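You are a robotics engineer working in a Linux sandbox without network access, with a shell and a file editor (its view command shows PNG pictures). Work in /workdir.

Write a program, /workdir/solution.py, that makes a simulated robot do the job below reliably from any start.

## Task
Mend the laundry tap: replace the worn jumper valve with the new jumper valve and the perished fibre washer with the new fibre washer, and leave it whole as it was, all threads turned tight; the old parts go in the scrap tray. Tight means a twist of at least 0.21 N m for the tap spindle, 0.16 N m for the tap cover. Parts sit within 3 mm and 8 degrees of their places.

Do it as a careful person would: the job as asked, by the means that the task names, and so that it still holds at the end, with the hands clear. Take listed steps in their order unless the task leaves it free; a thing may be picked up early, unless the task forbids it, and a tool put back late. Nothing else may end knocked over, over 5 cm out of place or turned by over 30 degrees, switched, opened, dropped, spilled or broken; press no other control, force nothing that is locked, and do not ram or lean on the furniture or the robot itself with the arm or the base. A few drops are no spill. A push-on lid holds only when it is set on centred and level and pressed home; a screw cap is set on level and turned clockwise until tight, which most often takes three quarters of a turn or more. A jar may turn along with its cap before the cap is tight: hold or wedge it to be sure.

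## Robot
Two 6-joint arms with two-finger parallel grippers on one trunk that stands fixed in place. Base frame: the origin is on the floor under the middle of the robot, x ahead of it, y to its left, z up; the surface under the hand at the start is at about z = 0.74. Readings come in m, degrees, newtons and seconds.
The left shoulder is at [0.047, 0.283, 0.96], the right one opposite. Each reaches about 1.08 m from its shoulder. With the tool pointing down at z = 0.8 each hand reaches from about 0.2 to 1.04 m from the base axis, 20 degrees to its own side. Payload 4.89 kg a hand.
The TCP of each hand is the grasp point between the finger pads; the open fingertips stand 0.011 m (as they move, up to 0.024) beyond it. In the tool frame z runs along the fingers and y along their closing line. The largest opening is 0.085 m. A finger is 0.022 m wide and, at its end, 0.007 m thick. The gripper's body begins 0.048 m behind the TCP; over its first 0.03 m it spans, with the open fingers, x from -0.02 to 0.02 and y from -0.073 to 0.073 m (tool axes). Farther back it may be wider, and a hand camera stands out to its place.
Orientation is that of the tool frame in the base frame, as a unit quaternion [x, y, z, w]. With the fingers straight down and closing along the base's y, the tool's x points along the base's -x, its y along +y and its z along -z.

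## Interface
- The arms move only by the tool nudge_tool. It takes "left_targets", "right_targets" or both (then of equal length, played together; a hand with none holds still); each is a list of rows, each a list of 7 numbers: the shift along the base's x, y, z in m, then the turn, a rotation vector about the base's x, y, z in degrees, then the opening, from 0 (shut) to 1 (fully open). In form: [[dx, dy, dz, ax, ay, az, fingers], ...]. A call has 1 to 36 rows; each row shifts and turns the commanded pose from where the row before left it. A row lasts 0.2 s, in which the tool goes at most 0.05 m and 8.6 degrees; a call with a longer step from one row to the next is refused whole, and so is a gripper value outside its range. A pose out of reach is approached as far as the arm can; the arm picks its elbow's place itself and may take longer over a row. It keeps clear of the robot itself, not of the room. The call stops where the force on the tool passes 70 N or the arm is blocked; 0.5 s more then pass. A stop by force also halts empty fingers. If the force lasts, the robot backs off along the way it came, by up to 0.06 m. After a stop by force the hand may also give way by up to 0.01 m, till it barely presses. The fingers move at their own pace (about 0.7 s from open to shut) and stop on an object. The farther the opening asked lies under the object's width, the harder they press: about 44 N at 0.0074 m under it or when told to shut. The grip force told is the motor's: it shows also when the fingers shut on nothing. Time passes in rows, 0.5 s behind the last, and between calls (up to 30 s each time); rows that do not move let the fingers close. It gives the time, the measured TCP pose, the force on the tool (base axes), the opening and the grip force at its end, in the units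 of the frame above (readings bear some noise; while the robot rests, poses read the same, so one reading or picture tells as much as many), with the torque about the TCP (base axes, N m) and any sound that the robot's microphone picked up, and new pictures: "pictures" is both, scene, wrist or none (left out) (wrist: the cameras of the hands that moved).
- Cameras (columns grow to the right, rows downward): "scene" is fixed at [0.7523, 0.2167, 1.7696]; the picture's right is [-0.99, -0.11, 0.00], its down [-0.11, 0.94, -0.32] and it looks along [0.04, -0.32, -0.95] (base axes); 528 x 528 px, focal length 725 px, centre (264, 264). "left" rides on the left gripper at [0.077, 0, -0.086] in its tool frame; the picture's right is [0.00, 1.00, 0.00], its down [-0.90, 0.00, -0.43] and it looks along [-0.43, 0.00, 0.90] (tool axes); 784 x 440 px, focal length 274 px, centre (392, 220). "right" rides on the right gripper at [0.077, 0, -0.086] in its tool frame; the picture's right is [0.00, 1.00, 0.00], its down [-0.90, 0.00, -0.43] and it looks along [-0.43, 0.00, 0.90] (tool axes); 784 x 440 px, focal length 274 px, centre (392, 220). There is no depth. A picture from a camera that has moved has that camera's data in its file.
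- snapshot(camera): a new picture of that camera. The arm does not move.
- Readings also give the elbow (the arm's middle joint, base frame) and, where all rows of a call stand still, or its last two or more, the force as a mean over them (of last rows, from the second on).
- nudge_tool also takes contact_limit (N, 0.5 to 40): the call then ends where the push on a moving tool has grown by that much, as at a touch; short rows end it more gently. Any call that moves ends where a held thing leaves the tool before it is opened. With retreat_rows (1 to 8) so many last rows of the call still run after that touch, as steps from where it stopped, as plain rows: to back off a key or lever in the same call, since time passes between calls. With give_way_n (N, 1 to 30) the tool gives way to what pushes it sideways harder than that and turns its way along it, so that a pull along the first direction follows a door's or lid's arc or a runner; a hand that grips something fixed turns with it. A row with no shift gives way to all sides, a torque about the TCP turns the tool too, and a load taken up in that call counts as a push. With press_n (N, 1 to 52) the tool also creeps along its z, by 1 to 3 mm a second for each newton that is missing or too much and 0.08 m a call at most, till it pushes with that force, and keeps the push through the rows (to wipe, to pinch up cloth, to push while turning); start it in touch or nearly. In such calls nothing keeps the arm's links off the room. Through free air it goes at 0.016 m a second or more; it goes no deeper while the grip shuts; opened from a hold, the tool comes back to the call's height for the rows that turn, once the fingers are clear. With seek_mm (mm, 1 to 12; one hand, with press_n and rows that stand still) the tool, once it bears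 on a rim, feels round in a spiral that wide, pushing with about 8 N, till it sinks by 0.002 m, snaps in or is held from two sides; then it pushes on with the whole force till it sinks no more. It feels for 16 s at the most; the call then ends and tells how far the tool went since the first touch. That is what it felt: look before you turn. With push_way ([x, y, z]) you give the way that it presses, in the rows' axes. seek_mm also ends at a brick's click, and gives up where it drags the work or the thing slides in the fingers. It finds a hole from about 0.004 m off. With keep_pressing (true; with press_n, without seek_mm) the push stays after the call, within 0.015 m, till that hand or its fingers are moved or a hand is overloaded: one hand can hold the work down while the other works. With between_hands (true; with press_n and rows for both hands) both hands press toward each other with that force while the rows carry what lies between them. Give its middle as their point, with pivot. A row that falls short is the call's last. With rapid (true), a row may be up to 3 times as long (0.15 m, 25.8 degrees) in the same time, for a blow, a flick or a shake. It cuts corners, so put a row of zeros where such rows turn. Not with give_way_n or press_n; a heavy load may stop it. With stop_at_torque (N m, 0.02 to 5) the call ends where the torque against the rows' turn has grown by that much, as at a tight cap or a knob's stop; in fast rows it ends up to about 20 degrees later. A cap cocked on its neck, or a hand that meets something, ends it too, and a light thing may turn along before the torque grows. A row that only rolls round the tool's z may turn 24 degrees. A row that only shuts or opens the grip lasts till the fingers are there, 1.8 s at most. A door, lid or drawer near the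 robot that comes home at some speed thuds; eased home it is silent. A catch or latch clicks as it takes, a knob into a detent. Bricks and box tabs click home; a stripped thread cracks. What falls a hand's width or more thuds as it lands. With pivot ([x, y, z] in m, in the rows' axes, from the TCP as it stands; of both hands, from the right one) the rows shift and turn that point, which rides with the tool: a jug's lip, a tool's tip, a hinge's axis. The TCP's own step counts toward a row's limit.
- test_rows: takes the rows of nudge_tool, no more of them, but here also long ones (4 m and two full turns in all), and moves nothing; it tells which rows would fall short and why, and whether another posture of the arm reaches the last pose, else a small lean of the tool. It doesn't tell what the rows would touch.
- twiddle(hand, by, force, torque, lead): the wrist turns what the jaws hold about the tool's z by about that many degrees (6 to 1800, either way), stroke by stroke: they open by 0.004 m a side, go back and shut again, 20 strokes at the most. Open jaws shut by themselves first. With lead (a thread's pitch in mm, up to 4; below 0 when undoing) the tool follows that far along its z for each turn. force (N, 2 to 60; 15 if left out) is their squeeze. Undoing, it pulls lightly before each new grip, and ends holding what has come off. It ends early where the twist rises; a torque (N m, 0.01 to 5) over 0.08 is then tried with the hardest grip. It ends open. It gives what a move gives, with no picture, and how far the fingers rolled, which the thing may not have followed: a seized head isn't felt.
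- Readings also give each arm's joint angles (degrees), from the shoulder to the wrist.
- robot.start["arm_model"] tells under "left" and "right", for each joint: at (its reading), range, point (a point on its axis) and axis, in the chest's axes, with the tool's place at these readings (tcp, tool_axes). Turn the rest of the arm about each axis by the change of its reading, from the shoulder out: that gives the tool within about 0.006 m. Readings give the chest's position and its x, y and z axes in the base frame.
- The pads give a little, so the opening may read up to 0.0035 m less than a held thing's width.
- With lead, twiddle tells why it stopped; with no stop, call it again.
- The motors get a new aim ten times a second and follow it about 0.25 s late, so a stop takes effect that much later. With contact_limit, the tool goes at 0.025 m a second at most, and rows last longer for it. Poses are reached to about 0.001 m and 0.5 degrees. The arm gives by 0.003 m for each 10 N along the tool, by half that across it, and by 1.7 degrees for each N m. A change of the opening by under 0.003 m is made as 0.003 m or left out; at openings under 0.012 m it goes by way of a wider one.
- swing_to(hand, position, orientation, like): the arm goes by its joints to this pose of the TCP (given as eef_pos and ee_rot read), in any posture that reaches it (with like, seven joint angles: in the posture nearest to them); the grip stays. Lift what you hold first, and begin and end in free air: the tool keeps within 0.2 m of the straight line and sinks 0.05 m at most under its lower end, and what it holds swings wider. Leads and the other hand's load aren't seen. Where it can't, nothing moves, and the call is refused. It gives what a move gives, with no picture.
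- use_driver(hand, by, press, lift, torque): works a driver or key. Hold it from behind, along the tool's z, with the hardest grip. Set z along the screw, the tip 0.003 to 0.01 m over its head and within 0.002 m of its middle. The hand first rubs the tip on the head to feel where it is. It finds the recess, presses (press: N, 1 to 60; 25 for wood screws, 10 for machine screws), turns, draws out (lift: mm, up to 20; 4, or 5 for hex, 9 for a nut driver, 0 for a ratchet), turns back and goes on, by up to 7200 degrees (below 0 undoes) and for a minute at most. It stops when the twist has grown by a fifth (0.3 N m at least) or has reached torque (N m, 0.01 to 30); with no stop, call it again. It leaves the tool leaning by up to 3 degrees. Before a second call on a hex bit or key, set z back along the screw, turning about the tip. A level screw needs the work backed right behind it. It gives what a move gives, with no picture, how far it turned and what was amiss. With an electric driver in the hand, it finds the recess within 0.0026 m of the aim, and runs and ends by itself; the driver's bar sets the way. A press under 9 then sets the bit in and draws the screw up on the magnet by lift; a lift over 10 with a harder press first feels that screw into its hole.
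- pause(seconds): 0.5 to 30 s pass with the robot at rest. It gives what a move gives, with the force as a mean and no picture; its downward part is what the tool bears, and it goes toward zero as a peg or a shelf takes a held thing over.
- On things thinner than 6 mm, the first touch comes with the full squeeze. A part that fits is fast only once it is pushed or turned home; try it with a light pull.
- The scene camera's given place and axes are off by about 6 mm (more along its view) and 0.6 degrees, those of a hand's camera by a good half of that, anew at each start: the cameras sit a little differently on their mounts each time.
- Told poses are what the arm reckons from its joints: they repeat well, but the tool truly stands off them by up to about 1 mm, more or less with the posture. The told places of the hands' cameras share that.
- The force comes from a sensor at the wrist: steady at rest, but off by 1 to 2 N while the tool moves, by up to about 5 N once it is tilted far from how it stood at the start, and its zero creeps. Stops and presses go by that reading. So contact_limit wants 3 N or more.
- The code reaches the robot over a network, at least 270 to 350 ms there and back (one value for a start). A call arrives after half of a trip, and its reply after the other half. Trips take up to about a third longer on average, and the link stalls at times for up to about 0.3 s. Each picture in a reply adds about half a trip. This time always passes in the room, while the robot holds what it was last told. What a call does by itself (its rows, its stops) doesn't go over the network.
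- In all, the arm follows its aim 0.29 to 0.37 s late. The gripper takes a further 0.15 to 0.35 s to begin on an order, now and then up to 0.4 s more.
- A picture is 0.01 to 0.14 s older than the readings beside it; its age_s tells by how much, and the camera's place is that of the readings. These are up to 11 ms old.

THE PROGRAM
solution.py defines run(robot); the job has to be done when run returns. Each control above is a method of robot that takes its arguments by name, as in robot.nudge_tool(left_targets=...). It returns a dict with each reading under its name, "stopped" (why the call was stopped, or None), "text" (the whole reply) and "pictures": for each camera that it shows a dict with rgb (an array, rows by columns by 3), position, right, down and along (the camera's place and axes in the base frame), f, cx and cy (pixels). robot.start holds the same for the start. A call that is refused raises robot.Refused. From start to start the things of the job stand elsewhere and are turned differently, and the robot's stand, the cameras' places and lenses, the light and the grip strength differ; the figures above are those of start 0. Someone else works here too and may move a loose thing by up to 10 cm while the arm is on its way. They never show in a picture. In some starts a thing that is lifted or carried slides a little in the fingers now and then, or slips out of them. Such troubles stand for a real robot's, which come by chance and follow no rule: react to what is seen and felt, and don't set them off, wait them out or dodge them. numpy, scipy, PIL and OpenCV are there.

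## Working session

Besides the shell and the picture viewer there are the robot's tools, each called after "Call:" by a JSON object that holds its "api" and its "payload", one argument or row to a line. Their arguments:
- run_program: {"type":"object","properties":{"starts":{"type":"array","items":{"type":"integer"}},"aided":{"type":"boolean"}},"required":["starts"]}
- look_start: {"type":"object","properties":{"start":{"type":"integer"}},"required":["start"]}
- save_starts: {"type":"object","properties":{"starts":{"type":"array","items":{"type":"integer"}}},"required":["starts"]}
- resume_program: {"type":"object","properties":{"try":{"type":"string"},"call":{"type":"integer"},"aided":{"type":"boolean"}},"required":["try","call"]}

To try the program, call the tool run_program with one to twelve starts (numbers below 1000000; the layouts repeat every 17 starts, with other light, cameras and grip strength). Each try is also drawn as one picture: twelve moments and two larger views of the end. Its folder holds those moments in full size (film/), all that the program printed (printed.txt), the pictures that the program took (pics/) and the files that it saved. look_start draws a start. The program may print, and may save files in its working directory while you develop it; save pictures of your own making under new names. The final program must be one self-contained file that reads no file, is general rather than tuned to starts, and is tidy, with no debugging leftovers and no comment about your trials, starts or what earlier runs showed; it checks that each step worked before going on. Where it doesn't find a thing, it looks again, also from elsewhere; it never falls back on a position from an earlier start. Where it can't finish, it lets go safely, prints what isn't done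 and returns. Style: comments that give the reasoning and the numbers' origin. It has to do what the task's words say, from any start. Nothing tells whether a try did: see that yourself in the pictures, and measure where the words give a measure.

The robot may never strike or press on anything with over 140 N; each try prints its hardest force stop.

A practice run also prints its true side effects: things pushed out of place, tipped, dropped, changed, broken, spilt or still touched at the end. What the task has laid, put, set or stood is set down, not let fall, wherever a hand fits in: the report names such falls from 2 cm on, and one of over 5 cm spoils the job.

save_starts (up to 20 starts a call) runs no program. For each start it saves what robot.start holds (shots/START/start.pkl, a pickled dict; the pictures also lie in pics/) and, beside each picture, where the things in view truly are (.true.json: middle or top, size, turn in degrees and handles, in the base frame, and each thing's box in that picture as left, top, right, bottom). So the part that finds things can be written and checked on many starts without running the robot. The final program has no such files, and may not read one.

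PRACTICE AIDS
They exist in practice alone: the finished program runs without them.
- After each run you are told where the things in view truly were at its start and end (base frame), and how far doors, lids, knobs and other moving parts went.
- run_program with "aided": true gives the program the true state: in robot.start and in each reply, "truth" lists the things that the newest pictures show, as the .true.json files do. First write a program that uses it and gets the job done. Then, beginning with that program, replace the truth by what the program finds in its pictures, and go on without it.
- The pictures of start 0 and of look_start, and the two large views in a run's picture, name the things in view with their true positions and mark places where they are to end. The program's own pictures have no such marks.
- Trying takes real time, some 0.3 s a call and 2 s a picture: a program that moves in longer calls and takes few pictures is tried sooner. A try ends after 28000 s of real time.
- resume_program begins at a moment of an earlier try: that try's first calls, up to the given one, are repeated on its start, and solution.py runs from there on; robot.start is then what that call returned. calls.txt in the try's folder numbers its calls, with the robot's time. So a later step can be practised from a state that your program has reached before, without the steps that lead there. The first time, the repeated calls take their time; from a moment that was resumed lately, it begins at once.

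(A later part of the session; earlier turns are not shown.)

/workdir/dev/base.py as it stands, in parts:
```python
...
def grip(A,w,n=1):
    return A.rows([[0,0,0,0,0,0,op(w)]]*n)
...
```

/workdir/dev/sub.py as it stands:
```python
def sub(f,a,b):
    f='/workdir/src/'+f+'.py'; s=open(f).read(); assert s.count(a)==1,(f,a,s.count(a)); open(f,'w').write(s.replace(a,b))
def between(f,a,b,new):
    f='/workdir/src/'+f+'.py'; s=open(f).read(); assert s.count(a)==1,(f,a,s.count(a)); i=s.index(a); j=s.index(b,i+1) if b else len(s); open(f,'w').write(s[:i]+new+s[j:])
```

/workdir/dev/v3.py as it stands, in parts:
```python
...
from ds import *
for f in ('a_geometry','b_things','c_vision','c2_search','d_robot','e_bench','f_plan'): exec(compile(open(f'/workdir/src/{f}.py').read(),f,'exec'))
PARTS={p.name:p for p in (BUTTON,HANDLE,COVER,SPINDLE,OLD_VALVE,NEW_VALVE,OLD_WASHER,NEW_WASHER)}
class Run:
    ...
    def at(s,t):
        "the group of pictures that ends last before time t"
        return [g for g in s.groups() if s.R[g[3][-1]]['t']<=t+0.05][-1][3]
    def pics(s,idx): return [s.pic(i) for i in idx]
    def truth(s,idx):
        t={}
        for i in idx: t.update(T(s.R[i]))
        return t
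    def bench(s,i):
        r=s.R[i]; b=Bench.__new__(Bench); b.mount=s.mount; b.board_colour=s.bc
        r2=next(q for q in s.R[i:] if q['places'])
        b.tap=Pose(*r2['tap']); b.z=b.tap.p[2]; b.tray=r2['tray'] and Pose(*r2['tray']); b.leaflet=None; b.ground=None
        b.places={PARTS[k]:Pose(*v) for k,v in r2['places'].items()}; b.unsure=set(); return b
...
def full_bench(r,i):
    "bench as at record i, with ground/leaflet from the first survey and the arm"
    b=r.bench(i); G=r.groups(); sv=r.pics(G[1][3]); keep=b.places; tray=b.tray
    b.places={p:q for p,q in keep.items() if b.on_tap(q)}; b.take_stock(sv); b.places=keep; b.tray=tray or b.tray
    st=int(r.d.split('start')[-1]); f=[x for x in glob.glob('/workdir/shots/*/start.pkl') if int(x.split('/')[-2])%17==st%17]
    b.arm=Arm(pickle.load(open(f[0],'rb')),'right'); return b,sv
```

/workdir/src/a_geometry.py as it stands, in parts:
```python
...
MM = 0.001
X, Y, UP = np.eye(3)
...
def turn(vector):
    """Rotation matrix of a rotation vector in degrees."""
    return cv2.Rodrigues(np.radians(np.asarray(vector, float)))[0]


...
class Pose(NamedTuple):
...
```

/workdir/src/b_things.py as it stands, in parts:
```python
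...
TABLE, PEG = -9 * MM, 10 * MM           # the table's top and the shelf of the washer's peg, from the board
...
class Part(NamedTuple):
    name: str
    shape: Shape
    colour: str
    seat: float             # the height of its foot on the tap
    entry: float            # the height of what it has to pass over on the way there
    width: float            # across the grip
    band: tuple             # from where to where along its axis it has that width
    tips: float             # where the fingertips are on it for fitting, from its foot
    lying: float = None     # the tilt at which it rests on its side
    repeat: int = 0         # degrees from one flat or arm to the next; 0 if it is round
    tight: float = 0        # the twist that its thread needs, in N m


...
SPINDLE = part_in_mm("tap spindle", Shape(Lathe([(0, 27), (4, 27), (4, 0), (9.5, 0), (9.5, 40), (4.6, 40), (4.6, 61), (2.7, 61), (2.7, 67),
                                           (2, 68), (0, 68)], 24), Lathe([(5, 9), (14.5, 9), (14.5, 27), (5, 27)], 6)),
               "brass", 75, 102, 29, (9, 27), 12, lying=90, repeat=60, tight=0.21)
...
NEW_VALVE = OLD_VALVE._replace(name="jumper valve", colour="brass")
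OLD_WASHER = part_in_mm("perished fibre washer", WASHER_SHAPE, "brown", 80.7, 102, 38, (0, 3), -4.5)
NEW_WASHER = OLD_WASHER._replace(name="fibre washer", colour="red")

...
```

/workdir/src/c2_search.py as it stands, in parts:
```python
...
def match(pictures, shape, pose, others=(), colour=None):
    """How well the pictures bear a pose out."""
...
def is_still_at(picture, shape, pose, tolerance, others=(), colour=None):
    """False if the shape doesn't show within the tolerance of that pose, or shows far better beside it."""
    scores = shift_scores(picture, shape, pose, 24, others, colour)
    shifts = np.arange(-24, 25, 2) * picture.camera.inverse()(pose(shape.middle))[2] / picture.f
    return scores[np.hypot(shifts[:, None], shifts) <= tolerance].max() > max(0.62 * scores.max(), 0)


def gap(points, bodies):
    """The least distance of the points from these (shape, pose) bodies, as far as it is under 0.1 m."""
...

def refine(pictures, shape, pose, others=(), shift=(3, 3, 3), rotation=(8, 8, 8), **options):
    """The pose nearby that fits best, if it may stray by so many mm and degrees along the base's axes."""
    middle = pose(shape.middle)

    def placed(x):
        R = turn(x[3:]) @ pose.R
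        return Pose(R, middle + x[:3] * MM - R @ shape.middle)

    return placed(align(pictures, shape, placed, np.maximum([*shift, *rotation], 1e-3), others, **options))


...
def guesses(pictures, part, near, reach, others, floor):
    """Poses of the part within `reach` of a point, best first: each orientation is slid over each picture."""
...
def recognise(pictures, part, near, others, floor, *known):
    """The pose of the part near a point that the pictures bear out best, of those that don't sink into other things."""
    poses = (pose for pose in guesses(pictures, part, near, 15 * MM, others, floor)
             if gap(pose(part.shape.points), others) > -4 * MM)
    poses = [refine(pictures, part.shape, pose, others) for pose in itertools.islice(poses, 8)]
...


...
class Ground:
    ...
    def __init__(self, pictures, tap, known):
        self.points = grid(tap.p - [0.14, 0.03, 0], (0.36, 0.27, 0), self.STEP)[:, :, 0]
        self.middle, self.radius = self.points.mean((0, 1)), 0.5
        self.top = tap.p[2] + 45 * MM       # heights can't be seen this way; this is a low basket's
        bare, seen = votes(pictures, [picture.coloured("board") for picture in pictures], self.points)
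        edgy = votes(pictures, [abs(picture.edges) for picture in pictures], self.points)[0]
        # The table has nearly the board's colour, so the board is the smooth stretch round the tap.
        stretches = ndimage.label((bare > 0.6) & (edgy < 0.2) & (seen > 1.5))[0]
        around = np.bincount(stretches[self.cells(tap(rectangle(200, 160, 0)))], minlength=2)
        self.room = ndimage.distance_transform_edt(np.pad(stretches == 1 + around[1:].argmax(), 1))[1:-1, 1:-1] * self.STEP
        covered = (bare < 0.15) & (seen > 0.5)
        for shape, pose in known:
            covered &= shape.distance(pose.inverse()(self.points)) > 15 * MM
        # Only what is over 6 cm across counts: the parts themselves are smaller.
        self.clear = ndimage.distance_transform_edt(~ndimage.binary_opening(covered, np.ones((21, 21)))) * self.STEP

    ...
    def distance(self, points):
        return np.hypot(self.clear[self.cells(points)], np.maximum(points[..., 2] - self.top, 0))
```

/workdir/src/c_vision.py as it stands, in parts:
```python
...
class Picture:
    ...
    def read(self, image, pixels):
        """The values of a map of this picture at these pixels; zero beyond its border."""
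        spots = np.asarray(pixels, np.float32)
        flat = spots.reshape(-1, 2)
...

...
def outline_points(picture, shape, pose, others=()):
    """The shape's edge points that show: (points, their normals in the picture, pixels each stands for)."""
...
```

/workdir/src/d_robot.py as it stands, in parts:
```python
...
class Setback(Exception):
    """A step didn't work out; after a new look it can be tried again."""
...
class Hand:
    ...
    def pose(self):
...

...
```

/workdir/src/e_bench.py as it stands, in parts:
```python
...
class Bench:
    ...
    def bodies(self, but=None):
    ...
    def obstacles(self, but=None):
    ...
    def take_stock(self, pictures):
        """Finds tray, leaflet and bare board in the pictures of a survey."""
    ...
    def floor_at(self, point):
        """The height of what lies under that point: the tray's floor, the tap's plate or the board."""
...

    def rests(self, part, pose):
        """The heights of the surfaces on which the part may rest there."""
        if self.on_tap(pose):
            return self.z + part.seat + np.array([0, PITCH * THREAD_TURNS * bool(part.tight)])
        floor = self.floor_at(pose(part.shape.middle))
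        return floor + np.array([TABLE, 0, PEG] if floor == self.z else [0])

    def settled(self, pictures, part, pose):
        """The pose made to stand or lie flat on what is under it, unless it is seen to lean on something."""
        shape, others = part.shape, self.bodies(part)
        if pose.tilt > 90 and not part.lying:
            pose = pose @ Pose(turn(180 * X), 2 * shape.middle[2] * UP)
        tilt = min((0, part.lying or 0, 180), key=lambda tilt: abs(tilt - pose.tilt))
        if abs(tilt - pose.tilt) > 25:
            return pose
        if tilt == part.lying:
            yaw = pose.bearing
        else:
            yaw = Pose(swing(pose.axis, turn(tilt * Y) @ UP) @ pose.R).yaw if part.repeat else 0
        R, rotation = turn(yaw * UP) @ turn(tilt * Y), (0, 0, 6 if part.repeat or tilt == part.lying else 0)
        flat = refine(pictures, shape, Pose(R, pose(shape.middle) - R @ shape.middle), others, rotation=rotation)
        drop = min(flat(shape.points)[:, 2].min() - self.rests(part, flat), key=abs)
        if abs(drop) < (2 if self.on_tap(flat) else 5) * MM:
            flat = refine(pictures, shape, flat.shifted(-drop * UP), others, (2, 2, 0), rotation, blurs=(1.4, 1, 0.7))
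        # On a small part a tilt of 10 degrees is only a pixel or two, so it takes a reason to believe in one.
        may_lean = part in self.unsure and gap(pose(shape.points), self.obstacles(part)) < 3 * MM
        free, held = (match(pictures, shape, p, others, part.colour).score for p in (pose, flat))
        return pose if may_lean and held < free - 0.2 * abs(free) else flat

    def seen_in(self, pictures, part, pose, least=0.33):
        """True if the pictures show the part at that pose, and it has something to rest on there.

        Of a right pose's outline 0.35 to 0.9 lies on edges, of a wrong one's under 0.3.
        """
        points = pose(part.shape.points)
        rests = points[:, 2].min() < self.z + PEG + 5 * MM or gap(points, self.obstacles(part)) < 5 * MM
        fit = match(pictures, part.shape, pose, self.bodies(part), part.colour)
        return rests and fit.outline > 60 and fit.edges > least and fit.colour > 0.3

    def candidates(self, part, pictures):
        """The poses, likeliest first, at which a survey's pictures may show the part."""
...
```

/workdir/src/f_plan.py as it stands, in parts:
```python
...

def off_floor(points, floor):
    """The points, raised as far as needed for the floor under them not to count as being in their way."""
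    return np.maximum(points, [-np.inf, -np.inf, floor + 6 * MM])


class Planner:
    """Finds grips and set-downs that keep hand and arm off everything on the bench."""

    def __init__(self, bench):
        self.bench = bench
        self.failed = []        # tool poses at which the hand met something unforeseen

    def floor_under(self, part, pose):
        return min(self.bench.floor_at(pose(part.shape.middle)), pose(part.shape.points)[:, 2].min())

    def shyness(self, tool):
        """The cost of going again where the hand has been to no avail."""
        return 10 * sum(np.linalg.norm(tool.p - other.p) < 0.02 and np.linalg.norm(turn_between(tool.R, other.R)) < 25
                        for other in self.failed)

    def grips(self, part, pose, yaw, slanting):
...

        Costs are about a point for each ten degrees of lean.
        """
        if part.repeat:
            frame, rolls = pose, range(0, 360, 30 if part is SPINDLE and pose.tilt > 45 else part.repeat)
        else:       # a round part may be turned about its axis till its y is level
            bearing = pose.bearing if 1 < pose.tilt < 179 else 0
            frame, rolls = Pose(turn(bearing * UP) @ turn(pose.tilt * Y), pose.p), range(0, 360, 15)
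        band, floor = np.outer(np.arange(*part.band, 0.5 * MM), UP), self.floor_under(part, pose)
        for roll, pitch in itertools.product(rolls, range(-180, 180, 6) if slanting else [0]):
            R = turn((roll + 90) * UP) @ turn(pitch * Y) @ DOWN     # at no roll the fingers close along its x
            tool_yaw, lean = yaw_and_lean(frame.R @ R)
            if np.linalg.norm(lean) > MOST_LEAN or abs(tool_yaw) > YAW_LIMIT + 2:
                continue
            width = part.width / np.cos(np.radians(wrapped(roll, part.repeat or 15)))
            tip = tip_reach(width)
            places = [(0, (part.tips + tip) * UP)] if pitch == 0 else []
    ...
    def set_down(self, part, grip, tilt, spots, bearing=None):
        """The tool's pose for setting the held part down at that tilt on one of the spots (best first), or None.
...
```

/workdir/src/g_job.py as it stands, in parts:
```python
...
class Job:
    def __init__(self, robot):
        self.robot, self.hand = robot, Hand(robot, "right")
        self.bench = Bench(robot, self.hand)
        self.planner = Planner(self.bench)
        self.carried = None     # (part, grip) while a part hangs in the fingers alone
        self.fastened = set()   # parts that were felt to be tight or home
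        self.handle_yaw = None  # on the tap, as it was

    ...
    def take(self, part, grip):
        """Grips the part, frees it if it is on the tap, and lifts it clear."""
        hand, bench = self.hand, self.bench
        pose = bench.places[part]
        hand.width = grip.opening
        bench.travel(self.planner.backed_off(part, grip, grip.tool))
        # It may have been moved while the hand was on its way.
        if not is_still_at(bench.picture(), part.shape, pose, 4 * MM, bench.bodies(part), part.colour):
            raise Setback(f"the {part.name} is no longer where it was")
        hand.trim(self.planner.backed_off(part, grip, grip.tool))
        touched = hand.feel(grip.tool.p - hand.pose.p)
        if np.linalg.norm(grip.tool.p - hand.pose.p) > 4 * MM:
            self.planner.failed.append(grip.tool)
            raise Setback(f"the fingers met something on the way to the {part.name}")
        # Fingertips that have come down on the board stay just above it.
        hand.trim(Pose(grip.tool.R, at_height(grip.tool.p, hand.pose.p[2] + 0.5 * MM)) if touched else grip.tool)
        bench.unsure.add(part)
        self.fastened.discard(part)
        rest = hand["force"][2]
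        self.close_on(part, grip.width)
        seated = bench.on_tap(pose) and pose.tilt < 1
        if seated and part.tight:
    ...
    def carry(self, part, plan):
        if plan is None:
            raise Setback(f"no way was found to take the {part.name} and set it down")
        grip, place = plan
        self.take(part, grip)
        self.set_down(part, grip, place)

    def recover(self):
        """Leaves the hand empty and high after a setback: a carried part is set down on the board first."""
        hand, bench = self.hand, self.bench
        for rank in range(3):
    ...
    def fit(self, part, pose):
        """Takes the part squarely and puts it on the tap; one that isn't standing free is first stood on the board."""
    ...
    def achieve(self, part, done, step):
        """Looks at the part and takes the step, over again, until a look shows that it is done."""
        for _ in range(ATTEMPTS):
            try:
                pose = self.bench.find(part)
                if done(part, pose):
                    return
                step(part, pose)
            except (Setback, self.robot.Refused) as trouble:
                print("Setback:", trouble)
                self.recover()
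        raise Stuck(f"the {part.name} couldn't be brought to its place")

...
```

```bash
cd /workdir; cat /tmp/t10.py; python /tmp/t10.py 032 033 | head -80
```

```text
import re,glob,sys,numpy as np,collections
T=collections.defaultdict(list)
for f in sum((glob.glob('runs/%s*/log.txt'%a) for a in sys.argv[1:]),[]):
    for l in open(f):
        m=re.search(r'seen\? (True|False) (.*?) \[(.*?)\] at \[(.*?)\] tilt (\d+).*ERR \[(.*?)\] true tilt (\d+)',l)
        if m:
            v=list(map(float,m[3].split())); e=np.linalg.norm(list(map(float,m[6].split())))
            dt=abs(int(m[5])-int(m[7])); 
            if 'washer' in m[2] or 'handle' in m[2]: dt=min(dt,abs(180-int(m[5])-int(m[7])))
            T[m[2]].append((e<4 and dt<15,e>25,v[1],v[3],v[0],m[1]=='True',f[5:-8]+' '+m[4]))
for k,a in T.items():
    g=[x for x in a if x[0]]; b=[x for x in a if x[1]]
    print(k,len(g),len(b)); 
    print('  true, least edges',sorted((x[2],x[3]) for x in g)[:5],' least colour',sorted((x[3],x[2]) for x in g)[:5])
    print('  false, best',sorted(((round(min(x[2]/0.33,x[3]/0.3),2),x[2],x[3],x[4],x[6]) for x in b))[::-1][:4])
fibre washer 104 2
  true, least edges [(0.51, 0.89), (0.54, 0.86), (0.54, 0.86), (0.56, 0.85), (0.56, 0.85)]  least colour [(0.57, 0.61), (0.58, 0.61), (0.83, 0.65), (0.84, 0.66), (0.85, 0.56)]
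  false, best [(0.0, 0.31, 0.0, 1080.36, '033_start240 -264.0 48.5 8.3'), (0.0, 0.29, 0.0, 1116.62, '033_start240 -264.5 50.2 11.4')]
jumper valve 167 114
  true, least edges [(0.36, 0.6), (0.37, 0.56), (0.37, 0.57), (0.38, 0.54), (0.39, 0.56)]  least colour [(0.4, 0.42), (0.4, 0.42), (0.4, 0.61), (0.41, 0.54), (0.42, 0.56)]
  false, best [(1.91, 0.63, 1.0, 63.45, '033_start247 -218.5 -58.3 -0.8'), (1.45, 0.48, 0.61, 381.11, '033_start248 -134.7 -95.1 5.5'), (1.18, 0.39, 0.44, 233.78, '033_start242 -467.1 102.1 28.5'), (1.15, 0.38, 0.67, 211.56, '032_start214 -468.0 79.1 24.0')]
tap button 94 9
  true, least edges [(0.5, 0.98), (0.51, 0.98), (0.52, 0.76), (0.52, 0.97), (0.52, 0.97)]  least colour [(0.58, 0.71), (0.58, 0.73), (0.59, 0.68), (0.59, 0.69), (0.59, 0.7)]
  false, best [(0.0, 0.38, 0.0, 325.89, '033_start241 -1.0 2.4 138.2'), (0.0, 0.17, 0.0, 456.81, '033_start241 -3.7 0.9 136.3'), (0.0, 0.06, 0.0, 335.76, '032_start214 -100.5 -85.6 8.7'), (0.0, 0.04, 0.0, 289.34, '033_start251 -98.0 -96.4 3.4')]
cross handle 113 19
  true, least edges [(0.37, 0.79), (0.39, 0.98), (0.39, 0.98), (0.41, 0.68), (0.41, 0.73)]  least colour [(0.68, 0.41), (0.68, 0.43), (0.7, 0.43), (0.71, 0.42), (0.71, 0.42)]
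  false, best [(0.73, 0.24, 0.85, 393.71, '033_start243 -206.5 -252.6 4.1'), (0.67, 0.22, 0.99, 686.92, '033_start246 124.6 -253.1 9.1'), (0.63, 0.22, 0.19, 872.28, '033_start250 146.6 -28.8 5.6'), (0.47, 0.23, 0.14, 925.85, '033_start246 146.9 -23.9 5.9')]
tap cover 89 23
  true, least edges [(0.48, 0.9), (0.49, 0.69), (0.5, 0.63), (0.5, 0.63), (0.5, 0.67)]  least colour [(0.32, 0.56), (0.38, 0.56), (0.55, 0.57), (0.61, 0.52), (0.61, 0.54)]
  false, best [(0.64, 0.21, 0.41, 1273.71, '033_start247 -386.8 106.2 41.1'), (0.5, 0.18, 0.15, 1255.03, '033_start251 152.7 -26.7 36.6'), (0.48, 0.16, 0.15, 3139.99, '033_start251 0.3 0.1 67.3'), (0.48, 0.16, 0.15, 3139.99, '033_start251 0.3 0.1 67.3')]
tap spindle 91 17
  true, least edges [(0.4, 0.67), (0.45, 0.68), (0.46, 0.71), (0.46, 0.71), (0.47, 0.9)]  least colour [(0.61, 0.56), (0.67, 0.4), (0.68, 0.45), (0.71, 0.46), (0.71, 0.46)]
  false, best [(1.21, 0.4, 0.64, 1005.9, '033_start248 -66.1 -50.8 57.3'), (1.12, 0.37, 0.79, 1125.88, '033_start248 -65.8 -50.7 59.4'), (1.12, 0.37, 0.79, 1125.88, '033_start248 -65.8 -50.7 59.4'), (0.91, 0.3, 0.61, 1320.28, '033_start248 -172.7 22.6 12.8')]
worn jumper valve 62 9
  true, least edges [(0.4, 0.83), (0.41, 0.82), (0.43, 0.83), (0.43, 0.85), (0.44, 0.76)]  least colour [(0.6, 0.56), (0.63, 0.57), (0.63, 0.57), (0.63, 0.57), (0.76, 0.44)]
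  false, best [(0.91, 0.3, 0.39, 199.8, '033_start249 -250.1 -66.4 8.3'), (0.0, 0.33, 0.0, 299.18, '033_start249 -307.7 -25.5 3.9'), (0.0, 0.23, 0.0, 551.78, '033_start244 -6.3 0.2 91.7'), (0.0, 0.22, 0.0, 445.97, '033_start249 -224.8 -135.6 14.4')]
perished fibre washer 60 24
  true, least edges [(0.54, 0.88), (0.54, 0.88), (0.54, 0.91), (0.54, 0.96), (0.55, 0.88)]  least colour [(0.87, 0.59), (0.88, 0.54), (0.88, 0.54), (0.88, 0.55), (0.88, 0.56)]
  false, best [(1.3, 0.43, 0.41, 678.29, '033_start245 160.1 -26.2 -0.1'), (1.12, 0.37, 0.44, 667.14, '033_start242 233.7 -115.5 3.9'), (1.12, 0.37, 0.4, 823.32, '033_start245 234.8 -114.3 2.8'), (1.09, 0.36, 0.4, 829.28, '033_start245 228.5 -115.2 7.9')]
```

```bash
cd /workdir; cp -r src /tmp/src_bak_1600; cat > /tmp/e.py <<'EOF'
exec(open('/workdir/dev/sub.py').read())
sub('c2_search','''shows far better beside it."""
    scores =''','''shows far better beside it."""
    if outline_points(picture, shape, pose, others)[2].sum() < 40:
        return True     # hidden from here, so nothing speaks against it
    scores =''')
between('c2_search','        self.room = ndimage','        covered =','''        stretch = stretches == 1 + around[1:].argmax()
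        self.room = ndimage.distance_transform_edt(np.pad(stretch, 1))[1:-1, 1:-1] * self.STEP
        # The board's edge is a step for what falls on the table; the stretch ends about 4 mm inside it.
        corners = cv2.boxPoints(cv2.minAreaRect(cv2.findNonZero(np.uint8(stretch))))
        beside = cv2.fillConvexPoly(np.ones(stretch.shape, np.uint8), np.int32(np.round(corners)), 0)
        self.off_board = np.maximum(ndimage.distance_transform_edt(beside) * self.STEP - 4 * MM, 0)
''')
sub('c2_search','''        self.top = tap.p[2] + 45 * MM       # heights can't be seen this way; this is a low basket's
''','''        self.z = tap.p[2]
''')
sub('c2_search','''        return np.hypot(self.clear[self.cells(points)], np.maximum(points[..., 2] - self.top, 0))''',
'''        """From the board or a bulky thing. The heights of those can't be seen this way; 45 mm is a low basket's."""
        cells, height = self.cells(points), points[..., 2] - self.z
        return np.minimum(np.hypot(self.off_board[cells], np.maximum(height, 0)),
                          np.hypot(self.clear[cells], np.maximum(height - 45 * MM, 0)))''')
sub('c2_search','''def refine(pictures''','''def off_floor(points, floor):
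    """The points, raised as far as needed for the floor under them not to count as being in their way."""
    return np.maximum(points, [-np.inf, -np.inf, floor + 6 * MM])


def refine(pictures''')
between('f_plan','def off_floor','class Planner','')
between('f_plan','    def floor_under','    def shyness','')
s=open('/workdir/src/f_plan.py').read().replace('self.floor_under(','self.bench.floor_under('); open('/workdir/src/f_plan.py','w').write(s)
sub('e_bench','''    def rests(self''','''    def floor_under(self, part, pose):
        """The same for a part, which may also lie lower: on the table."""
        return min(self.floor_at(pose(part.shape.middle)), pose(part.shape.points)[:, 2].min())

    def rests(self''')
sub('e_bench','''        may_lean = part in self.unsure and gap(pose(shape.points), self.obstacles(part)) < 3 * MM
''','''        points = off_floor(pose(shape.points), self.floor_under(part, pose))
        may_lean = part in self.unsure and gap(points, self.obstacles(part)) < 3 * MM
''')
sub('e_bench','fit.outline > 60 and fit.edges > least and fit.colour > 0.3','fit.outline > 120 and fit.edges > least and fit.colour > part.tint')
sub('b_things','''    tight: float = 0 ''','''    tint: float = 0.3       # the least share of it that shows its colour, the rest being shine or shade
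    tight: float = 0 ''')
sub('b_things','''102, 38, (0, 3), -4.5)
NEW_WASHER = OLD_WASHER._replace(name="fibre washer", colour="red")''','''102, 38, (0, 3), -4.5, tint=0.65)
NEW_WASHER = OLD_WASHER._replace(name="fibre washer", colour="red", tint=0.3)''')
sub('g_job','''            raise Setback(f"the {part.name} is no longer''','''            self.planner.failed.append(grip.tool)
            raise Setback(f"the {part.name} is no longer''')
sub('g_job','''        self.handle_yaw = None ''','''        self.fallen = set()     # parts that left the fingers without being set down
        self.handle_yaw = None ''')
sub('g_job','''                    self.set_down(part, grip, place)
        self.carried = None
''','''                    self.set_down(part, grip, place)
        if self.carried:
            self.fallen.add(self.carried[0])
        self.carried = None
''')
sub('g_job','''                if done(part, pose):
                    return
''','''                # A part that has fallen into its place is still taken up and set down properly.
                if done(part, pose) and part not in self.fallen:
                    return
                self.fallen.discard(part)
''')
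EOF
python /tmp/e.py; grep -n "self.top\|ground.top" src/*; for r in 245 247 248; do echo == $r; grep -v "stroke\|feel\|sent\|closed\|follow" runs/033_start$r/log.txt | grep -n -A28 "FORCED" | cut -c1-190 | head -70; done
```

```text
== 245
60: 470.6 FORCED DROP ('perished fibre washer', 'off') [-71.6 -13.4 203.2] yaw -0 F [-0.2 0.6 -0.1] Tz 0.00 w 43.2
61-Setback: forced drop of perished fibre washer
62- 472.4 recover [-71.6 -13.4 203.2] yaw 0 F [-0.6 0.4 0.0] Tz 0.00 w 0.0
63- 490.8    seen? False perished fibre washer [1217.36 0.24 4602.60 0.02] at [-0.4 0.3 80.8] tilt 8 yaw -1 ERR [72.1 12.7 59.1] true tilt 0
64- 490.8    seen? False perished fibre washer [909.06 0.23 2771.97 0.01] at [-10.8 -1.5 89.4] tilt 71 yaw -179 ERR [60.2 10.6 66.7] true tilt 0
65- 513.5 stock tray ('[0.654 -0.240 0.749]', -7) leaflet ('[0.746 -0.507 0.740]', 14) cpu 2.5
66- 513.5    seen? True perished fibre washer [829.28 0.36 857.54 0.40] at [228.5 -115.2 7.9] tilt 32 yaw 150 ERR [300.1 -102.6 -14.0] true tilt 0
67- 513.5    seen? True perished fibre washer [678.29 0.43 886.27 0.41] at [160.1 -26.2 -0.1] tilt 3 yaw -0 ERR [232.3 -14.0 -21.8] true tilt 0
68- 513.5    seen? False perished fibre washer [1053.90 0.54 1941.94 0.96] at [-72.5 -13.5 24.5] tilt 7 yaw -58 ERR [-0.0 -1.2 2.8] true tilt 0
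69- 513.5    seen? False perished fibre washer [624.06 0.37 738.07 0.12] at [-368.6 -15.3 30.3] tilt 70 yaw 133 ERR [-297.3 -2.1 7.6] true tilt 0
70- 528.8    seen? False perished fibre washer [752.37 0.45 1549.50 0.11] at [160.3 -25.9 -1.2] tilt 21 yaw 1 ERR [232.6 -14.2 -23.0] true tilt 0
71- 528.8    seen? False perished fibre washer [769.28 0.49 1540.91 0.18] at [161.9 -25.5 -1.8] tilt 19 yaw -61 ERR [234.5 -13.6 -23.6] true tilt 0
72- 537.7    seen? False perished fibre washer [850.13 0.27 1566.46 0.42] at [227.0 -115.2 10.8] tilt 32 yaw 150 ERR [298.5 -102.7 -11.1] true tilt 0
73- 537.7    seen? True perished fibre washer [829.08 0.34 1472.57 0.55] at [231.7 -114.0 7.4] tilt 27 yaw -120 ERR [303.8 -102.3 -14.4] true tilt 0
74- 537.7 found perished fibre washer at [231.7 -114.0 7.4] tilt 27 yaw -120 ERR [303.8 -102.3 -14.4] true tilt 0 cpu 9.3
75- 547.9 tray [-165.6 -21.5 -0.0] -7 [0.7 -0.2 -11.2]
76-Setback: no way was found to take the perished fibre washer and set it down
77- 547.9 recover [-157.0 -3.5 110.0] yaw -120 F [-0.9 -0.2 -0.1] Tz 0.00 w 85.2
78- 595.4    seen? False perished fibre washer [822.74 0.31 1463.46 0.43] at [232.8 -114.8 5.9] tilt 31 yaw -121 ERR [304.8 -103.2 -16.1] true tilt 0
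79- 595.4    seen? True perished fibre washer [828.94 0.36 1477.34 0.36] at [234.8 -114.4 2.9] tilt 3 yaw -1 ERR [307.1 -102.2 -18.8] true tilt 0
80- 595.4 found perished fibre washer at [235.2 -114.4 0.0] tilt 0 yaw -0 ERR [307.6 -102.1 -21.7] true tilt 0 cpu 1.0
81- 605.8 tray [-165.8 -21.4 -0.0] -7 [0.5 -0.1 -11.2]
82-Setback: no way was found to take the perished fibre washer and set it down
83- 605.8 recover [-155.9 -3.7 109.7] yaw -120 F [-0.1 0.3 -1.1] Tz -0.02 w 85.2
84- 636.4    seen? True perished fibre washer [831.20 0.36 1491.35 0.38] at [234.9 -114.2 2.8] tilt 5 yaw -0 ERR [307.2 -102.0 -18.9] true tilt 0
85- 636.4 found perished fibre washer at [235.2 -113.9 0.0] tilt 0 yaw 0 ERR [307.5 -101.6 -21.7] true tilt 0 cpu 0.4
86- 646.5 tray [-165.8 -21.5 -0.0] -7 [0.5 -0.3 -11.2]
87-Setback: no way was found to take the perished fibre washer and set it down
88- 646.5 recover [-156.0 -4.5 110.0] yaw -120 F [-0.2 0.7 -0.7] Tz -0.01 w 85.2
== 247
85: 677.0 FORCED DROP ('jumper valve', 'on') [-47.3 14.5 203.3] yaw 0 F [-0.1 0.2 -0.6] Tz -0.02 w 10.8
86-Setback: forced drop of jumper valve
87- 678.6 recover [-47.3 14.5 203.3] yaw 0 F [0.2 0.3 -0.5] Tz -0.01 w 0.0
88- 697.4    seen? False jumper valve [580.50 0.03 1573.04 0.00] at [-161.1 51.1 -0.5] tilt 5 yaw 0 ERR [-113.4 35.3 -22.2] true tilt 0
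89- 697.4    seen? False jumper valve [502.77 0.08 1831.27 0.00] at [-154.6 37.5 23.5] tilt 127 yaw -112 ERR [-101.7 36.2 -26.8] true tilt 0
90- 721.4 stock tray ('[0.557 -0.248 0.749]', 0) leaflet ('[0.826 -0.422 0.740]', 10) cpu 2.7
91- 721.4    seen? False jumper valve [282.98 0.49 427.36 0.04] at [153.7 -25.0 16.9] tilt 139 yaw 180 ERR [212.6 -39.3 -36.2] true tilt 0
92- 721.4    seen? False jumper valve [485.33 0.60 823.09 0.46] at [-48.2 15.1 24.5] tilt 1 yaw -1 ERR [-0.7 0.6 2.9] true tilt 0
93- 721.4    seen? False jumper valve [521.56 0.31 1103.14 0.24] at [2.9 0.4 74.6] tilt 23 yaw 180 ERR [43.1 -15.1 51.5] true tilt 0
94- 721.4    seen? False jumper valve [44.87 0.07 59.70 0.00] at [32.3 -10.6 23.8] tilt 52 yaw 113 ERR [74.3 -12.0 -4.7] true tilt 0
95- 721.4    seen? False jumper valve [400.88 0.22 686.05 1.00] at [-303.0 -132.4 11.2] tilt 49 yaw -5 ERR [-242.4 -145.6 -16.6] true tilt 0
96- 721.4    seen? False jumper valve [252.01 0.19 394.93 0.33] at [-270.5 -98.9 -0.5] tilt 7 yaw 60 ERR [-222.8 -111.1 -22.3] true tilt 0
97- 721.4    seen? False jumper valve [169.82 0.52 236.09 0.19] at [-262.1 -49.0 7.2] tilt 164 yaw 61 ERR [-215.8 -68.2 -49.6] true tilt 0
98- 721.4    seen? True jumper valve [199.11 0.30 630.59 0.93] at [-307.8 -31.7 9.3] tilt 109 yaw 177 ERR [-243.7 -45.3 -36.2] true tilt 0
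99- 721.4    seen? False jumper valve [402.67 0.24 788.91 0.94] at [-232.1 -135.4 29.8] tilt 109 yaw -96 ERR [-181.6 -133.2 -15.4] true tilt 0
100- 721.4    seen? False jumper valve [125.37 0.15 234.67 0.67] at [-260.5 -79.5 -12.6] tilt 18 yaw -60 ERR [-210.0 -98.6 -35.2] true tilt 0
101- 721.4    seen? False jumper valve [307.20 0.35 484.56 0.23] at [-261.0 -53.6 18.1] tilt 168 yaw -180 ERR [-214.5 -64.4 -38.9] true tilt 0
102- 721.4    seen? False jumper valve [357.95 0.16 877.11 1.00] at [-230.7 -26.4 22.0] tilt 124 yaw 90 ERR [-180.8 -55.5 -27.4] true tilt 0
103- 748.7    seen? False jumper valve [195.53 0.28 1117.90 0.91] at [-307.1 -32.0 6.1] tilt 101 yaw 172 ERR [-242.4 -45.5 -36.7] true tilt 0
104- 748.7    seen? False jumper valve [278.46 0.25 1114.70 1.00] at [-306.3 -31.8 5.1] tilt 95 yaw 169 ERR [-241.2 -45.8 -36.0] true tilt 0
105- 770.6 stock tray ('[0.557 -0.249 0.749]', -1) leaflet ('[0.826 -0.426 0.740]', 10) cpu 2.7
106- 770.6    seen? False jumper valve [181.52 0.23 148.15 0.15] at [-462.9 113.1 35.1] tilt 148 yaw -120 ERR [-410.8 106.6 -19.7] true tilt 0
107- 770.6    seen? True jumper valve [204.41 0.30 152.80 0.33] at [-473.2 84.6 16.4] tilt 123 yaw -22 ERR [-439.4 76.8 -32.8] true tilt 0
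108- 784.3    seen? False jumper valve [499.11 0.09 1681.23 0.19] at [-473.0 85.8 14.9] tilt 122 yaw -22 ERR [-439.6 77.6 -34.0] true tilt 0
109- 784.3    seen? False jumper valve [593.76 0.20 1715.45 0.23] at [-479.9 83.8 9.5] tilt 60 yaw 178 ERR [-448.1 69.5 -21.1] true tilt 0
110- 784.3    seen? False jumper valve [453.22 0.54 770.14 0.41] at [-48.0 14.2 22.9] tilt 1 yaw -0 ERR [-0.8 -0.5 1.3] true tilt 0
111- 784.3    seen? False jumper valve [465.74 0.25 1176.85 0.25] at [2.0 3.1 74.0] tilt 36 yaw -120 ERR [44.4 -20.5 49.1] true tilt 0
112- 784.3    seen? False jumper valve [40.35 0.20 6.49 0.00] at [20.4 16.2 37.6] tilt 110 yaw 105 ERR [71.1 -14.6 -8.0] true tilt 0
113- 784.3    seen? False jumper valve [431.15 0.20 826.90 0.99] at [-298.7 -135.4 14.3] tilt 55 yaw 89 ERR [-249.7 -135.3 -14.9] true tilt 0
== 248
85: 661.0 FORCED DROP ('tap spindle', 'on') [-66.1 -50.7 203.0] yaw 150 F [0.1 0.0 -0.3] Tz 0.01 w 34.0
86-Setback: forced drop of tap spindle
87- 662.7 recover [-66.1 -50.7 203.0] yaw 150 F [0.1 0.1 -0.1] Tz 0.00 w 0.0
88- 680.6    seen? False tap spindle [1301.32 0.03 5263.01 0.00] at [-170.5 -134.1 0.5] tilt 4 yaw 152 ERR [-106.9 -83.7 -21.5] true tilt 0
89- 680.6    seen? False tap spindle [1503.61 0.06 6295.23 0.36] at [-217.4 -108.5 61.1] tilt 110 yaw 111 ERR [-121.2 -68.4 -6.7] true tilt 0
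90- 708.6 stock tray ('[0.558 -0.249 0.749]', 0) leaflet ('[0.696 -0.433 0.740]', 2) cpu 2.7
91- 708.6    seen? True tap spindle [1005.90 0.40 2220.36 0.64] at [-66.1 -50.8 57.3] tilt 173 yaw 60 ERR [-0.9 -4.8 -32.3] true tilt 0
92- 708.6    seen? False tap spindle [737.55 0.27 1069.79 0.03] at [173.0 -26.2 -15.1] tilt 29 yaw -141 ERR [222.4 25.0 -41.3] true tilt 0
93- 731.5    seen? True tap spindle [1125.88 0.37 4168.26 0.79] at [-65.8 -50.7 59.4] tilt 178 yaw 61 ERR [0.5 -1.6 -30.5] true tilt 0
94- 731.5    seen? True tap spindle [1125.88 0.37 4168.26 0.79] at [-65.8 -50.7 59.4] tilt 178 yaw 61 ERR [0.5 -1.6 -30.5] true tilt 0
95- 731.5 found tap spindle at [-65.6 -51.1 59.9] tilt 180 yaw -120 ERR [0.4 -0.9 -30.0] true tilt 0 cpu 26.6
96- 731.5 plan grip [-73.7 -46.5 50.5] yaw -30 lean [-27 -47] pitch 126 open 45 place [-169.7 32.7 26.0] yaw -60 lean [31 18] tilt 90
97- 751.8    still True brass tol 4 near 122 best 122
98- 781.9    seen? False tap spindle [1313.90 0.09 4791.92 0.46] at [-166.1 24.3 15.2] tilt 88 yaw -151 ERR [-8.7 29.2 2.5] true tilt 90
99- 781.9    seen? False tap spindle [1320.28 0.30 4614.75 0.61] at [-172.7 22.6 12.8] tilt 90 yaw 165 ERR [-16.5 26.8 -0.8] true tilt 90
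100- 808.7 stock tray ('[0.557 -0.248 0.749]', 0) leaflet ('[0.692 -0.433 0.740]', 2) cpu 2.5
101- 808.7    seen? True tap spindle [1123.15 0.45 2007.78 0.68] at [-192.4 53.8 14.5] tilt 90 yaw 31 ERR [-0.9 -0.0 0.4] true tilt 90
102- 808.7    seen? False tap spindle [642.74 0.28 1303.90 0.04] at [145.0 -25.8 22.4] tilt 135 yaw 151 ERR [342.5 -44.7 -15.4] true tilt 90
103- 829.8    seen? True tap spindle [1326.11 0.46 4405.90 0.71] at [-191.3 53.2 12.8] tilt 89 yaw 30 ERR [0.1 -0.8 -0.8] true tilt 90
104- 829.8    seen? True tap spindle [1325.87 0.46 4409.48 0.71] at [-191.4 53.2 12.9] tilt 90 yaw -37 ERR [0.1 -0.7 -0.9] true tilt 90
105- 829.8 found tap spindle at [-191.2 53.1 14.5] tilt 90 yaw -69 ERR [0.1 -0.9 0.6] true tilt 90 cpu 21.7
106- 829.8 plan grip [-178.2 31.1 25.0] yaw 121 lean [36 21] pitch 48 open 49 place [-144.5 -117.0 25.6] yaw 0 lean [0 48] tilt 0
107- 844.1    still True brass tol 4 near 11 best 11
108- 881.5    seen? True tap spindle [1384.66 0.58 4861.76 0.80] at [-155.3 -117.6 0.2] tilt 0 yaw 179 ERR [-0.3 -0.2 0.3] true tilt 0
109- 881.5    seen? True tap spindle [1384.58 0.58 4861.19 0.80] at [-155.3 -117.6 0.1] tilt 0 yaw -0 ERR [-0.2 -0.2 0.2] true tilt 0
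110- 881.5 found tap spindle at [-155.3 -117.5 0.0] tilt 0 yaw -0 ERR [-0.2 -0.2 0.1] true tilt 0 cpu 5.4
111- 896.3    seen? True jumper valve [421.42 0.52 1425.25 0.81] at [0.0 -0.2 66.3] tilt 0 yaw 5 ERR [-0.0 0.0 0.3] true tilt 0
112- 896.3 found jumper valve at [-0.0 -0.3 66.0] tilt 0 yaw -0 ERR [-0.0 -0.0 -0.0] true tilt 0 cpu 0.5
113- 901.4    still True brass tol 4 near 112 best 112
--
141:1209.0 FORCED DROP ('tap button', 'on') [-75.1 -85.7 203.0] yaw -0 F [0.1 -0.3 -0.4] Tz 0.00 w 22.9
142-Setback: forced drop of tap button
143-1210.6 recover [-75.1 -85.7 203.0] yaw -0 F [0.1 -0.3 -0.3] Tz 0.00 w 0.0
144-1228.8    seen? False tap button [377.27 0.06 1360.62 0.00] at [-87.8 -101.2 2.6] tilt 8 yaw -0 ERR [-12.0 -15.5 2.6] true tilt 0
145-1228.8    seen? True tap button [378.52 0.66 1313.89 0.75] at [-74.6 -86.0 -0.9] tilt 2 yaw -0 ERR [0.4 -0.5 -0.8] true tilt 0
146-1228.8 found tap button at [-74.6 -85.8 -0.0] tilt 0 yaw 0 ERR [0.4 -0.5 0.1] true tilt 0 cpu 1.4
147-1234.0    still True red tol 4 near 105 best 105
148-1244.8    still True red tol 2 near 69 best 69
149-1244.8    still True None tol 4 near 370 best 370
150-1261.4 button top 0.8982
151-1283.8 button top 0.8970
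152-1292.8 button top 0.8969
153-1301.3    seen? True tap button [427.24 0.57 1985.32 0.76] at [0.6 -0.3 135.5] tilt 5 yaw -49 ERR [0.3 -0.5 -0.4] true tilt 0
154-1301.3 found tap button at [0.4 0.3 136.0] tilt 0 yaw 0 ERR [0.4 -0.4 0.1] true tilt 0 cpu 0.6
155-1301.3 ===== scrap worn jumper valve
156-1311.2    seen? True worn jumper valve [547.66 0.64 1492.21 0.90] at [-261.0 -49.8 3.1] tilt 0 yaw -0 ERR [0.0 -0.5 -0.9] true tilt 0
157-1311.2 found worn jumper valve at [-261.0 -49.7 4.0] tilt 0 yaw 0 ERR [0.0 -0.4 -0.0] true tilt 0 cpu 0.2
158-1320.1 tray [-261.5 -79.8 -0.0] 0 [0.5 -0.5 -10.9]
159-1320.1 ===== scrap perished fibre washer
160-1329.0    seen? True perished fibre washer [687.79 0.89 2653.55 1.00] at [-261.8 -92.6 1.1] tilt 0 yaw 0 ERR [0.2 -0.3 -2.3] true tilt 0
161-1329.0 found perished fibre washer at [-261.8 -92.6 4.0] tilt 0 yaw 0 ERR [0.2 -0.4 0.6] true tilt 0 cpu 0.2
162-1337.9 tray [-261.3 -79.5 -0.0] -0 [0.7 -0.2 -10.9]
163-The tap is mended.
164-1337.9 recover [-251.2 -62.9 110.0] yaw -120 F [0.3 0.1 -0.1] Tz 0.02 w 84.8
165-1349.1 cpu total 116
```

```bash
cd /workdir; cat > /tmp/t11.py <<'EOF'
exec(open('/workdir/dev/v3.py').read())
for name,t,part in (('033_start245',513.5,OLD_WASHER),('033_start247',721.4,NEW_VALVE),('033_start247',770.6,NEW_VALVE),('033_start248',708.6,SPINDLE)):
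    r=Run(name); idx=r.at(t); b,sv=full_bench(r,idx[0]); P=r.pics(idx); tr=r.truth(idx)[part.name]
    b.places.pop(part,None); b.take_stock(P)
    t0=time.time()
    for pose in b.candidates(part,P):
        print(name,part.name,(pose.p-b.tap.p)/MM,round(pose.tilt),(pose(part.shape.middle)-tr['centre'])/MM,tr['tilt'],round(time.time()-t0))
r=Run('033_start248'); idx=r.at(731.5); b,sv=full_bench(r,idx[0]); P=r.pics(idx); part=SPINDLE; tr=r.truth(idx)[part.name]
o=b.bodies(part)
for near in (np.array(tr['centre']),b.tap.p+np.array([-66,-51,57-34])*MM):
    pose=recognise(P,part,near,o,b.z+TABLE); print((pose.p-b.tap.p)/MM,pose.tilt,match(P,part.shape,pose,o,part.colour))
print(tr, b.tap.p)
EOF
python /tmp/t11.py
```

```text
033_start245 perished fibre washer [-72.41 -13.63  24.05] 7 [-0.03 -1.2   2.34] 0 3
033_start245 perished fibre washer [-72.45 -13.63  24.36] 8 [-0.01 -1.18  2.65] 0 6
033_start247 jumper valve [-48.15  15.06  24.58] 1 [-0.69  0.55  2.95] 0 5
033_start247 jumper valve [-307.81  -31.7     9.25] 109 [-243.71  -45.35  -36.15] 0 14
033_start247 jumper valve [-473.2    84.58   16.43] 123 [-439.41   76.83  -32.77] 0 1
033_start247 jumper valve [-48.01  14.2   22.92] 1 [-0.77 -0.48  1.29] 0 5
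033_start247 jumper valve [-304.64  -34.44   16.4 ] 116 [-241.48  -46.84  -30.98] 0 13
033_start248 tap spindle [-66.07 -50.86  57.68] 174 [ -1.16  -4.14 -32.01] 0 11
033_start248 tap spindle [-66.66 -51.9   22.65] 1 [-0.43 -1.29  0.75] 0 24
[-65.72 -51.34  22.88] 0.2918577189173404 Match(outline=np.float64(1336.9409935843792), edges=np.float64(0.5148242453410433), surface=np.float64(4530.516099964387), colour=np.float64(0.8032158966718373))
[-66.72 -49.24  60.74] 169.94186255854558 Match(outline=np.float64(1058.903335711344), edges=np.float64(0.23945523487780127), surface=np.float64(4466.266843579939), colour=np.float64(0.8350127647016731))
{'name': 'tap spindle', 'centre': [0.754, -0.219, 0.805], 'size': [0.029, 0.033, 0.068], 'yaw': -120.0, 'tilt': 0, 'foot_top_z': [0.771, 0.839]} [ 0.82 -0.17  0.75]
```

```bash
cd /workdir; cat > /tmp/e.py <<'EOF'
exec(open('/workdir/dev/sub.py').read())
between('c2_search','def recognise','def calibrated','''def recognise(pictures, part, near, others, floor, *known):
    """The pose of the part near a point that the pictures bear out best, or None."""
    shape = part.shape

    def is_clear(pose):
        points = pose(shape.points)
        return gap(points, others) > -4 * MM and points[:, 2].min() > floor - 6 * MM

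    def best(poses, *rivals):
        poses = filter(is_clear, (refine(pictures, shape, pose, others) for pose in poses))
        return max([*rivals, *poses], key=lambda pose: match(pictures, shape, pose, others, part.colour).score,
                   default=None)

    pose = best(itertools.islice(filter(is_clear, guesses(pictures, part, near, 15 * MM, others, floor)), 8), *known)
    # A part's widest place shows best, and would show much the same with the part turned over about it.
    radii = np.hypot(*shape.points[:, :2].T)
    widest = shape.points[radii > radii.max() - 0.5 * MM, 2].mean()
    return pose and best([pose @ Pose(turn(180 * X), 2 * widest * UP)], pose)


''')
EOF
python /tmp/e.py; python /tmp/t11.py
```

```text
033_start245 perished fibre washer [-72.23 -13.27  27.38] 172 [-0.01 -1.18  2.7 ] 0 4
033_start245 perished fibre washer [-72.22 -13.29  27.33] 172 [ 0.   -1.2   2.65] 0 7
033_start247 jumper valve [-48.15  15.06  24.58] 1 [-0.69  0.55  2.95] 0 6
033_start247 jumper valve [-307.81  -31.7     9.25] 109 [-243.71  -45.35  -36.15] 0 15
033_start247 jumper valve [-473.2    84.58   16.43] 123 [-439.41   76.83  -32.77] 0 2
033_start247 jumper valve [-48.01  14.2   22.92] 1 [-0.77 -0.48  1.29] 0 5
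033_start247 jumper valve [-304.64  -34.44   16.4 ] 116 [-241.48  -46.84  -30.98] 0 14
033_start247 jumper valve [-227.21 -130.67   20.61] 147 [-177.03 -154.33  -33.92] 0 14
033_start248 tap spindle [-67.5  -48.85  61.86] 166 [  1.66  -6.38 -26.98] 0 12
033_start248 tap spindle [-66.66 -51.9   22.65] 1 [-0.43 -1.29  0.75] 0 25
[-65.72 -51.34  22.88] 0.2918577189173404 Match(outline=np.float64(1336.9409935843792), edges=np.float64(0.5148242453410433), surface=np.float64(4530.516099964387), colour=np.float64(0.8032158966718373))
[-64.34 -53.73  24.  ] 6.011472255016618 Match(outline=np.float64(1352.3500945750766), edges=np.float64(0.28821805852951365), surface=np.float64(4551.649454431021), colour=np.float64(0.7684644217623263))
{'name': 'tap spindle', 'centre': [0.754, -0.219, 0.805], 'size': [0.029, 0.033, 0.068], 'yaw': -120.0, 'tilt': 0, 'foot_top_z': [0.771, 0.839]} [ 0.82 -0.17  0.75]
```

```bash
cd /workdir; cat > /tmp/e.py <<'EOF'
exec(open('/workdir/dev/sub.py').read())
between('c2_search',"    # A part's widest place",'def calibrated','''    if pose is None or not part.lying:
        return pose
    # A part's widest place shows best, and would show much the same with the part turned over about it.
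    radii = np.hypot(*shape.points[:, :2].T)
    widest = shape.points[radii > radii.max() - 0.5 * MM, 2].mean()
    over = pose @ Pose(turn(180 * X), 2 * widest * UP)
    return best([refine(pictures, shape, over, others, blurs=(6, 5, 4, 3))], pose)


''')
EOF
python /tmp/e.py; python /tmp/t11.py
```

```text
033_start245 perished fibre washer [-72.41 -13.63  24.05] 7 [-0.03 -1.2   2.34] 0 4
033_start245 perished fibre washer [-72.45 -13.63  24.36] 8 [-0.01 -1.18  2.65] 0 7
033_start247 jumper valve [-48.15  15.06  24.58] 1 [-0.69  0.55  2.95] 0 6
033_start247 jumper valve [-307.81  -31.7     9.25] 109 [-243.71  -45.35  -36.15] 0 16
033_start247 jumper valve [-473.2    84.58   16.43] 123 [-439.41   76.83  -32.77] 0 2
033_start247 jumper valve [-48.01  14.2   22.92] 1 [-0.77 -0.48  1.29] 0 6
033_start247 jumper valve [-304.64  -34.44   16.4 ] 116 [-241.48  -46.84  -30.98] 0 15
033_start248 tap spindle [-67.5  -48.85  61.86] 166 [  1.66  -6.38 -26.98] 0 11
033_start248 tap spindle [-66.66 -51.9   22.65] 1 [-0.43 -1.29  0.75] 0 24
[-65.72 -51.34  22.88] 0.2918577189173404 Match(outline=np.float64(1336.9409935843792), edges=np.float64(0.5148242453410433), surface=np.float64(4530.516099964387), colour=np.float64(0.8032158966718373))
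[-65.69 -51.37  22.91] 0.2627007170320798 Match(outline=np.float64(1338.930087413989), edges=np.float64(0.5102855748267032), surface=np.float64(4531.776855426797), colour=np.float64(0.7995860630307979))
{'name': 'tap spindle', 'centre': [0.754, -0.219, 0.805], 'size': [0.029, 0.033, 0.068], 'yaw': -120.0, 'tilt': 0, 'foot_top_z': [0.771, 0.839]} [ 0.82 -0.17  0.75]
```

```bash
cd /workdir; cat dev/t_plan.py; cat /tmp/t1.py
```

```text
exec(open('/workdir/dev/v3.py').read())
def sim(b,part,pose):
    pl=Planner(b); log=[]
    for k in range(5):
        b.places[part]=pose
        if pose.tilt<1 and pl.square_grip(part,pose,0): return k,log
        t=time.time(); plan=pl.stand_up(part,pose,0)
        if not plan: log.append('NOWAY %.0fs'%(time.time()-t)); return -1,log
        g,place=plan; new=place@g.held
        log.append('lean %.0f pitch %d -> %s lean %.0f tilt %.0f b %.0f (%.0fs)'%(angle(g.tool.axis,-UP),g.pitch,np.round((new.p-b.tap.p)[:2]/MM),angle(place.axis,-UP),new.tilt,new.bearing,time.time()-t))
        pose=new if new.tilt>20 else Pose(turn(new.yaw*UP),at_height(new.p,b.z))
    return -2,log
def lying(b,part,xy,bearing,tilt,roll=0):
    R=turn(bearing*UP)@turn(tilt*Y)@turn(roll*UP); pts=part.shape.points@R.T
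    p=b.tap.p+np.append(xy,0)-at_height(R@part.shape.middle,0); fl=b.z+(TABLE if xy[1]<-0.17 else 0)
    return Pose(R,at_height(p,fl-pts[:,2].min()))
def parked(name):
    r=Run(name); G=r.groups(); i=G[2][3][-1]; b,sv=full_bench(r,i)
    pl=Planner(b); out=[]
    for part in (NEW_VALVE,BUTTON,HANDLE,COVER,SPINDLE):
        for k in range(3):
            pose=b.places[part]
            if part is NEW_VALVE and pose.tilt<20: b.places[part]=pose=Pose(p=at_height(pose.p,b.z))
            if pose.tilt<1 and not b.on_tap(pose): break
            g,place=pl.stand_up(part,pose,-150 if part.tight else 0); new=place@g.held
            b.places[part]=new if new.tilt>20 else Pose(turn(new.yaw*UP),at_height(new.p,b.z))
        out.append('%s %s'%(part.name.split()[-1],np.round((b.places[part].p-b.tap.p)[:2]/MM)))
    for part,d in ((OLD_VALVE,0.03),(OLD_WASHER,-0.024)): b.places[part]=Pose(p=b.tray(np.array([0,d,0.004])))
    return b,out
exec(open('/workdir/dev/t_plan.py').read())
rng=np.random.default_rng(int(sys.argv[1]))
for name in sys.argv[2:]:
    t=time.time(); b,out=parked(name); print(name,'tray',np.round((b.tray.p-b.tap.p)[:2]/MM),*out,'%.0fs'%(time.time()-t),flush=True)
    keep=dict(b.places)
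    for part in (NEW_VALVE,SPINDLE,COVER,BUTTON)*2:
        while True:
            xy=rng.uniform([-0.25,-0.2],[0.08,0.1]); pose=lying(b,part,xy,rng.uniform(-180,180),part.lying,rng.uniform(0,60)*0)
            if gap(pose(part.shape.points),b.obstacles(part))>0.5*MM: break
        n,log=sim(b,part,pose); print('   ',part.name,np.round(xy/MM),'b %.0f'%pose.bearing,'gap %.0f'%(gap(pose(part.shape.points),b.obstacles(part))/MM),n,log if n<0 or n>2 else '',flush=True); b.places=dict(keep)
```

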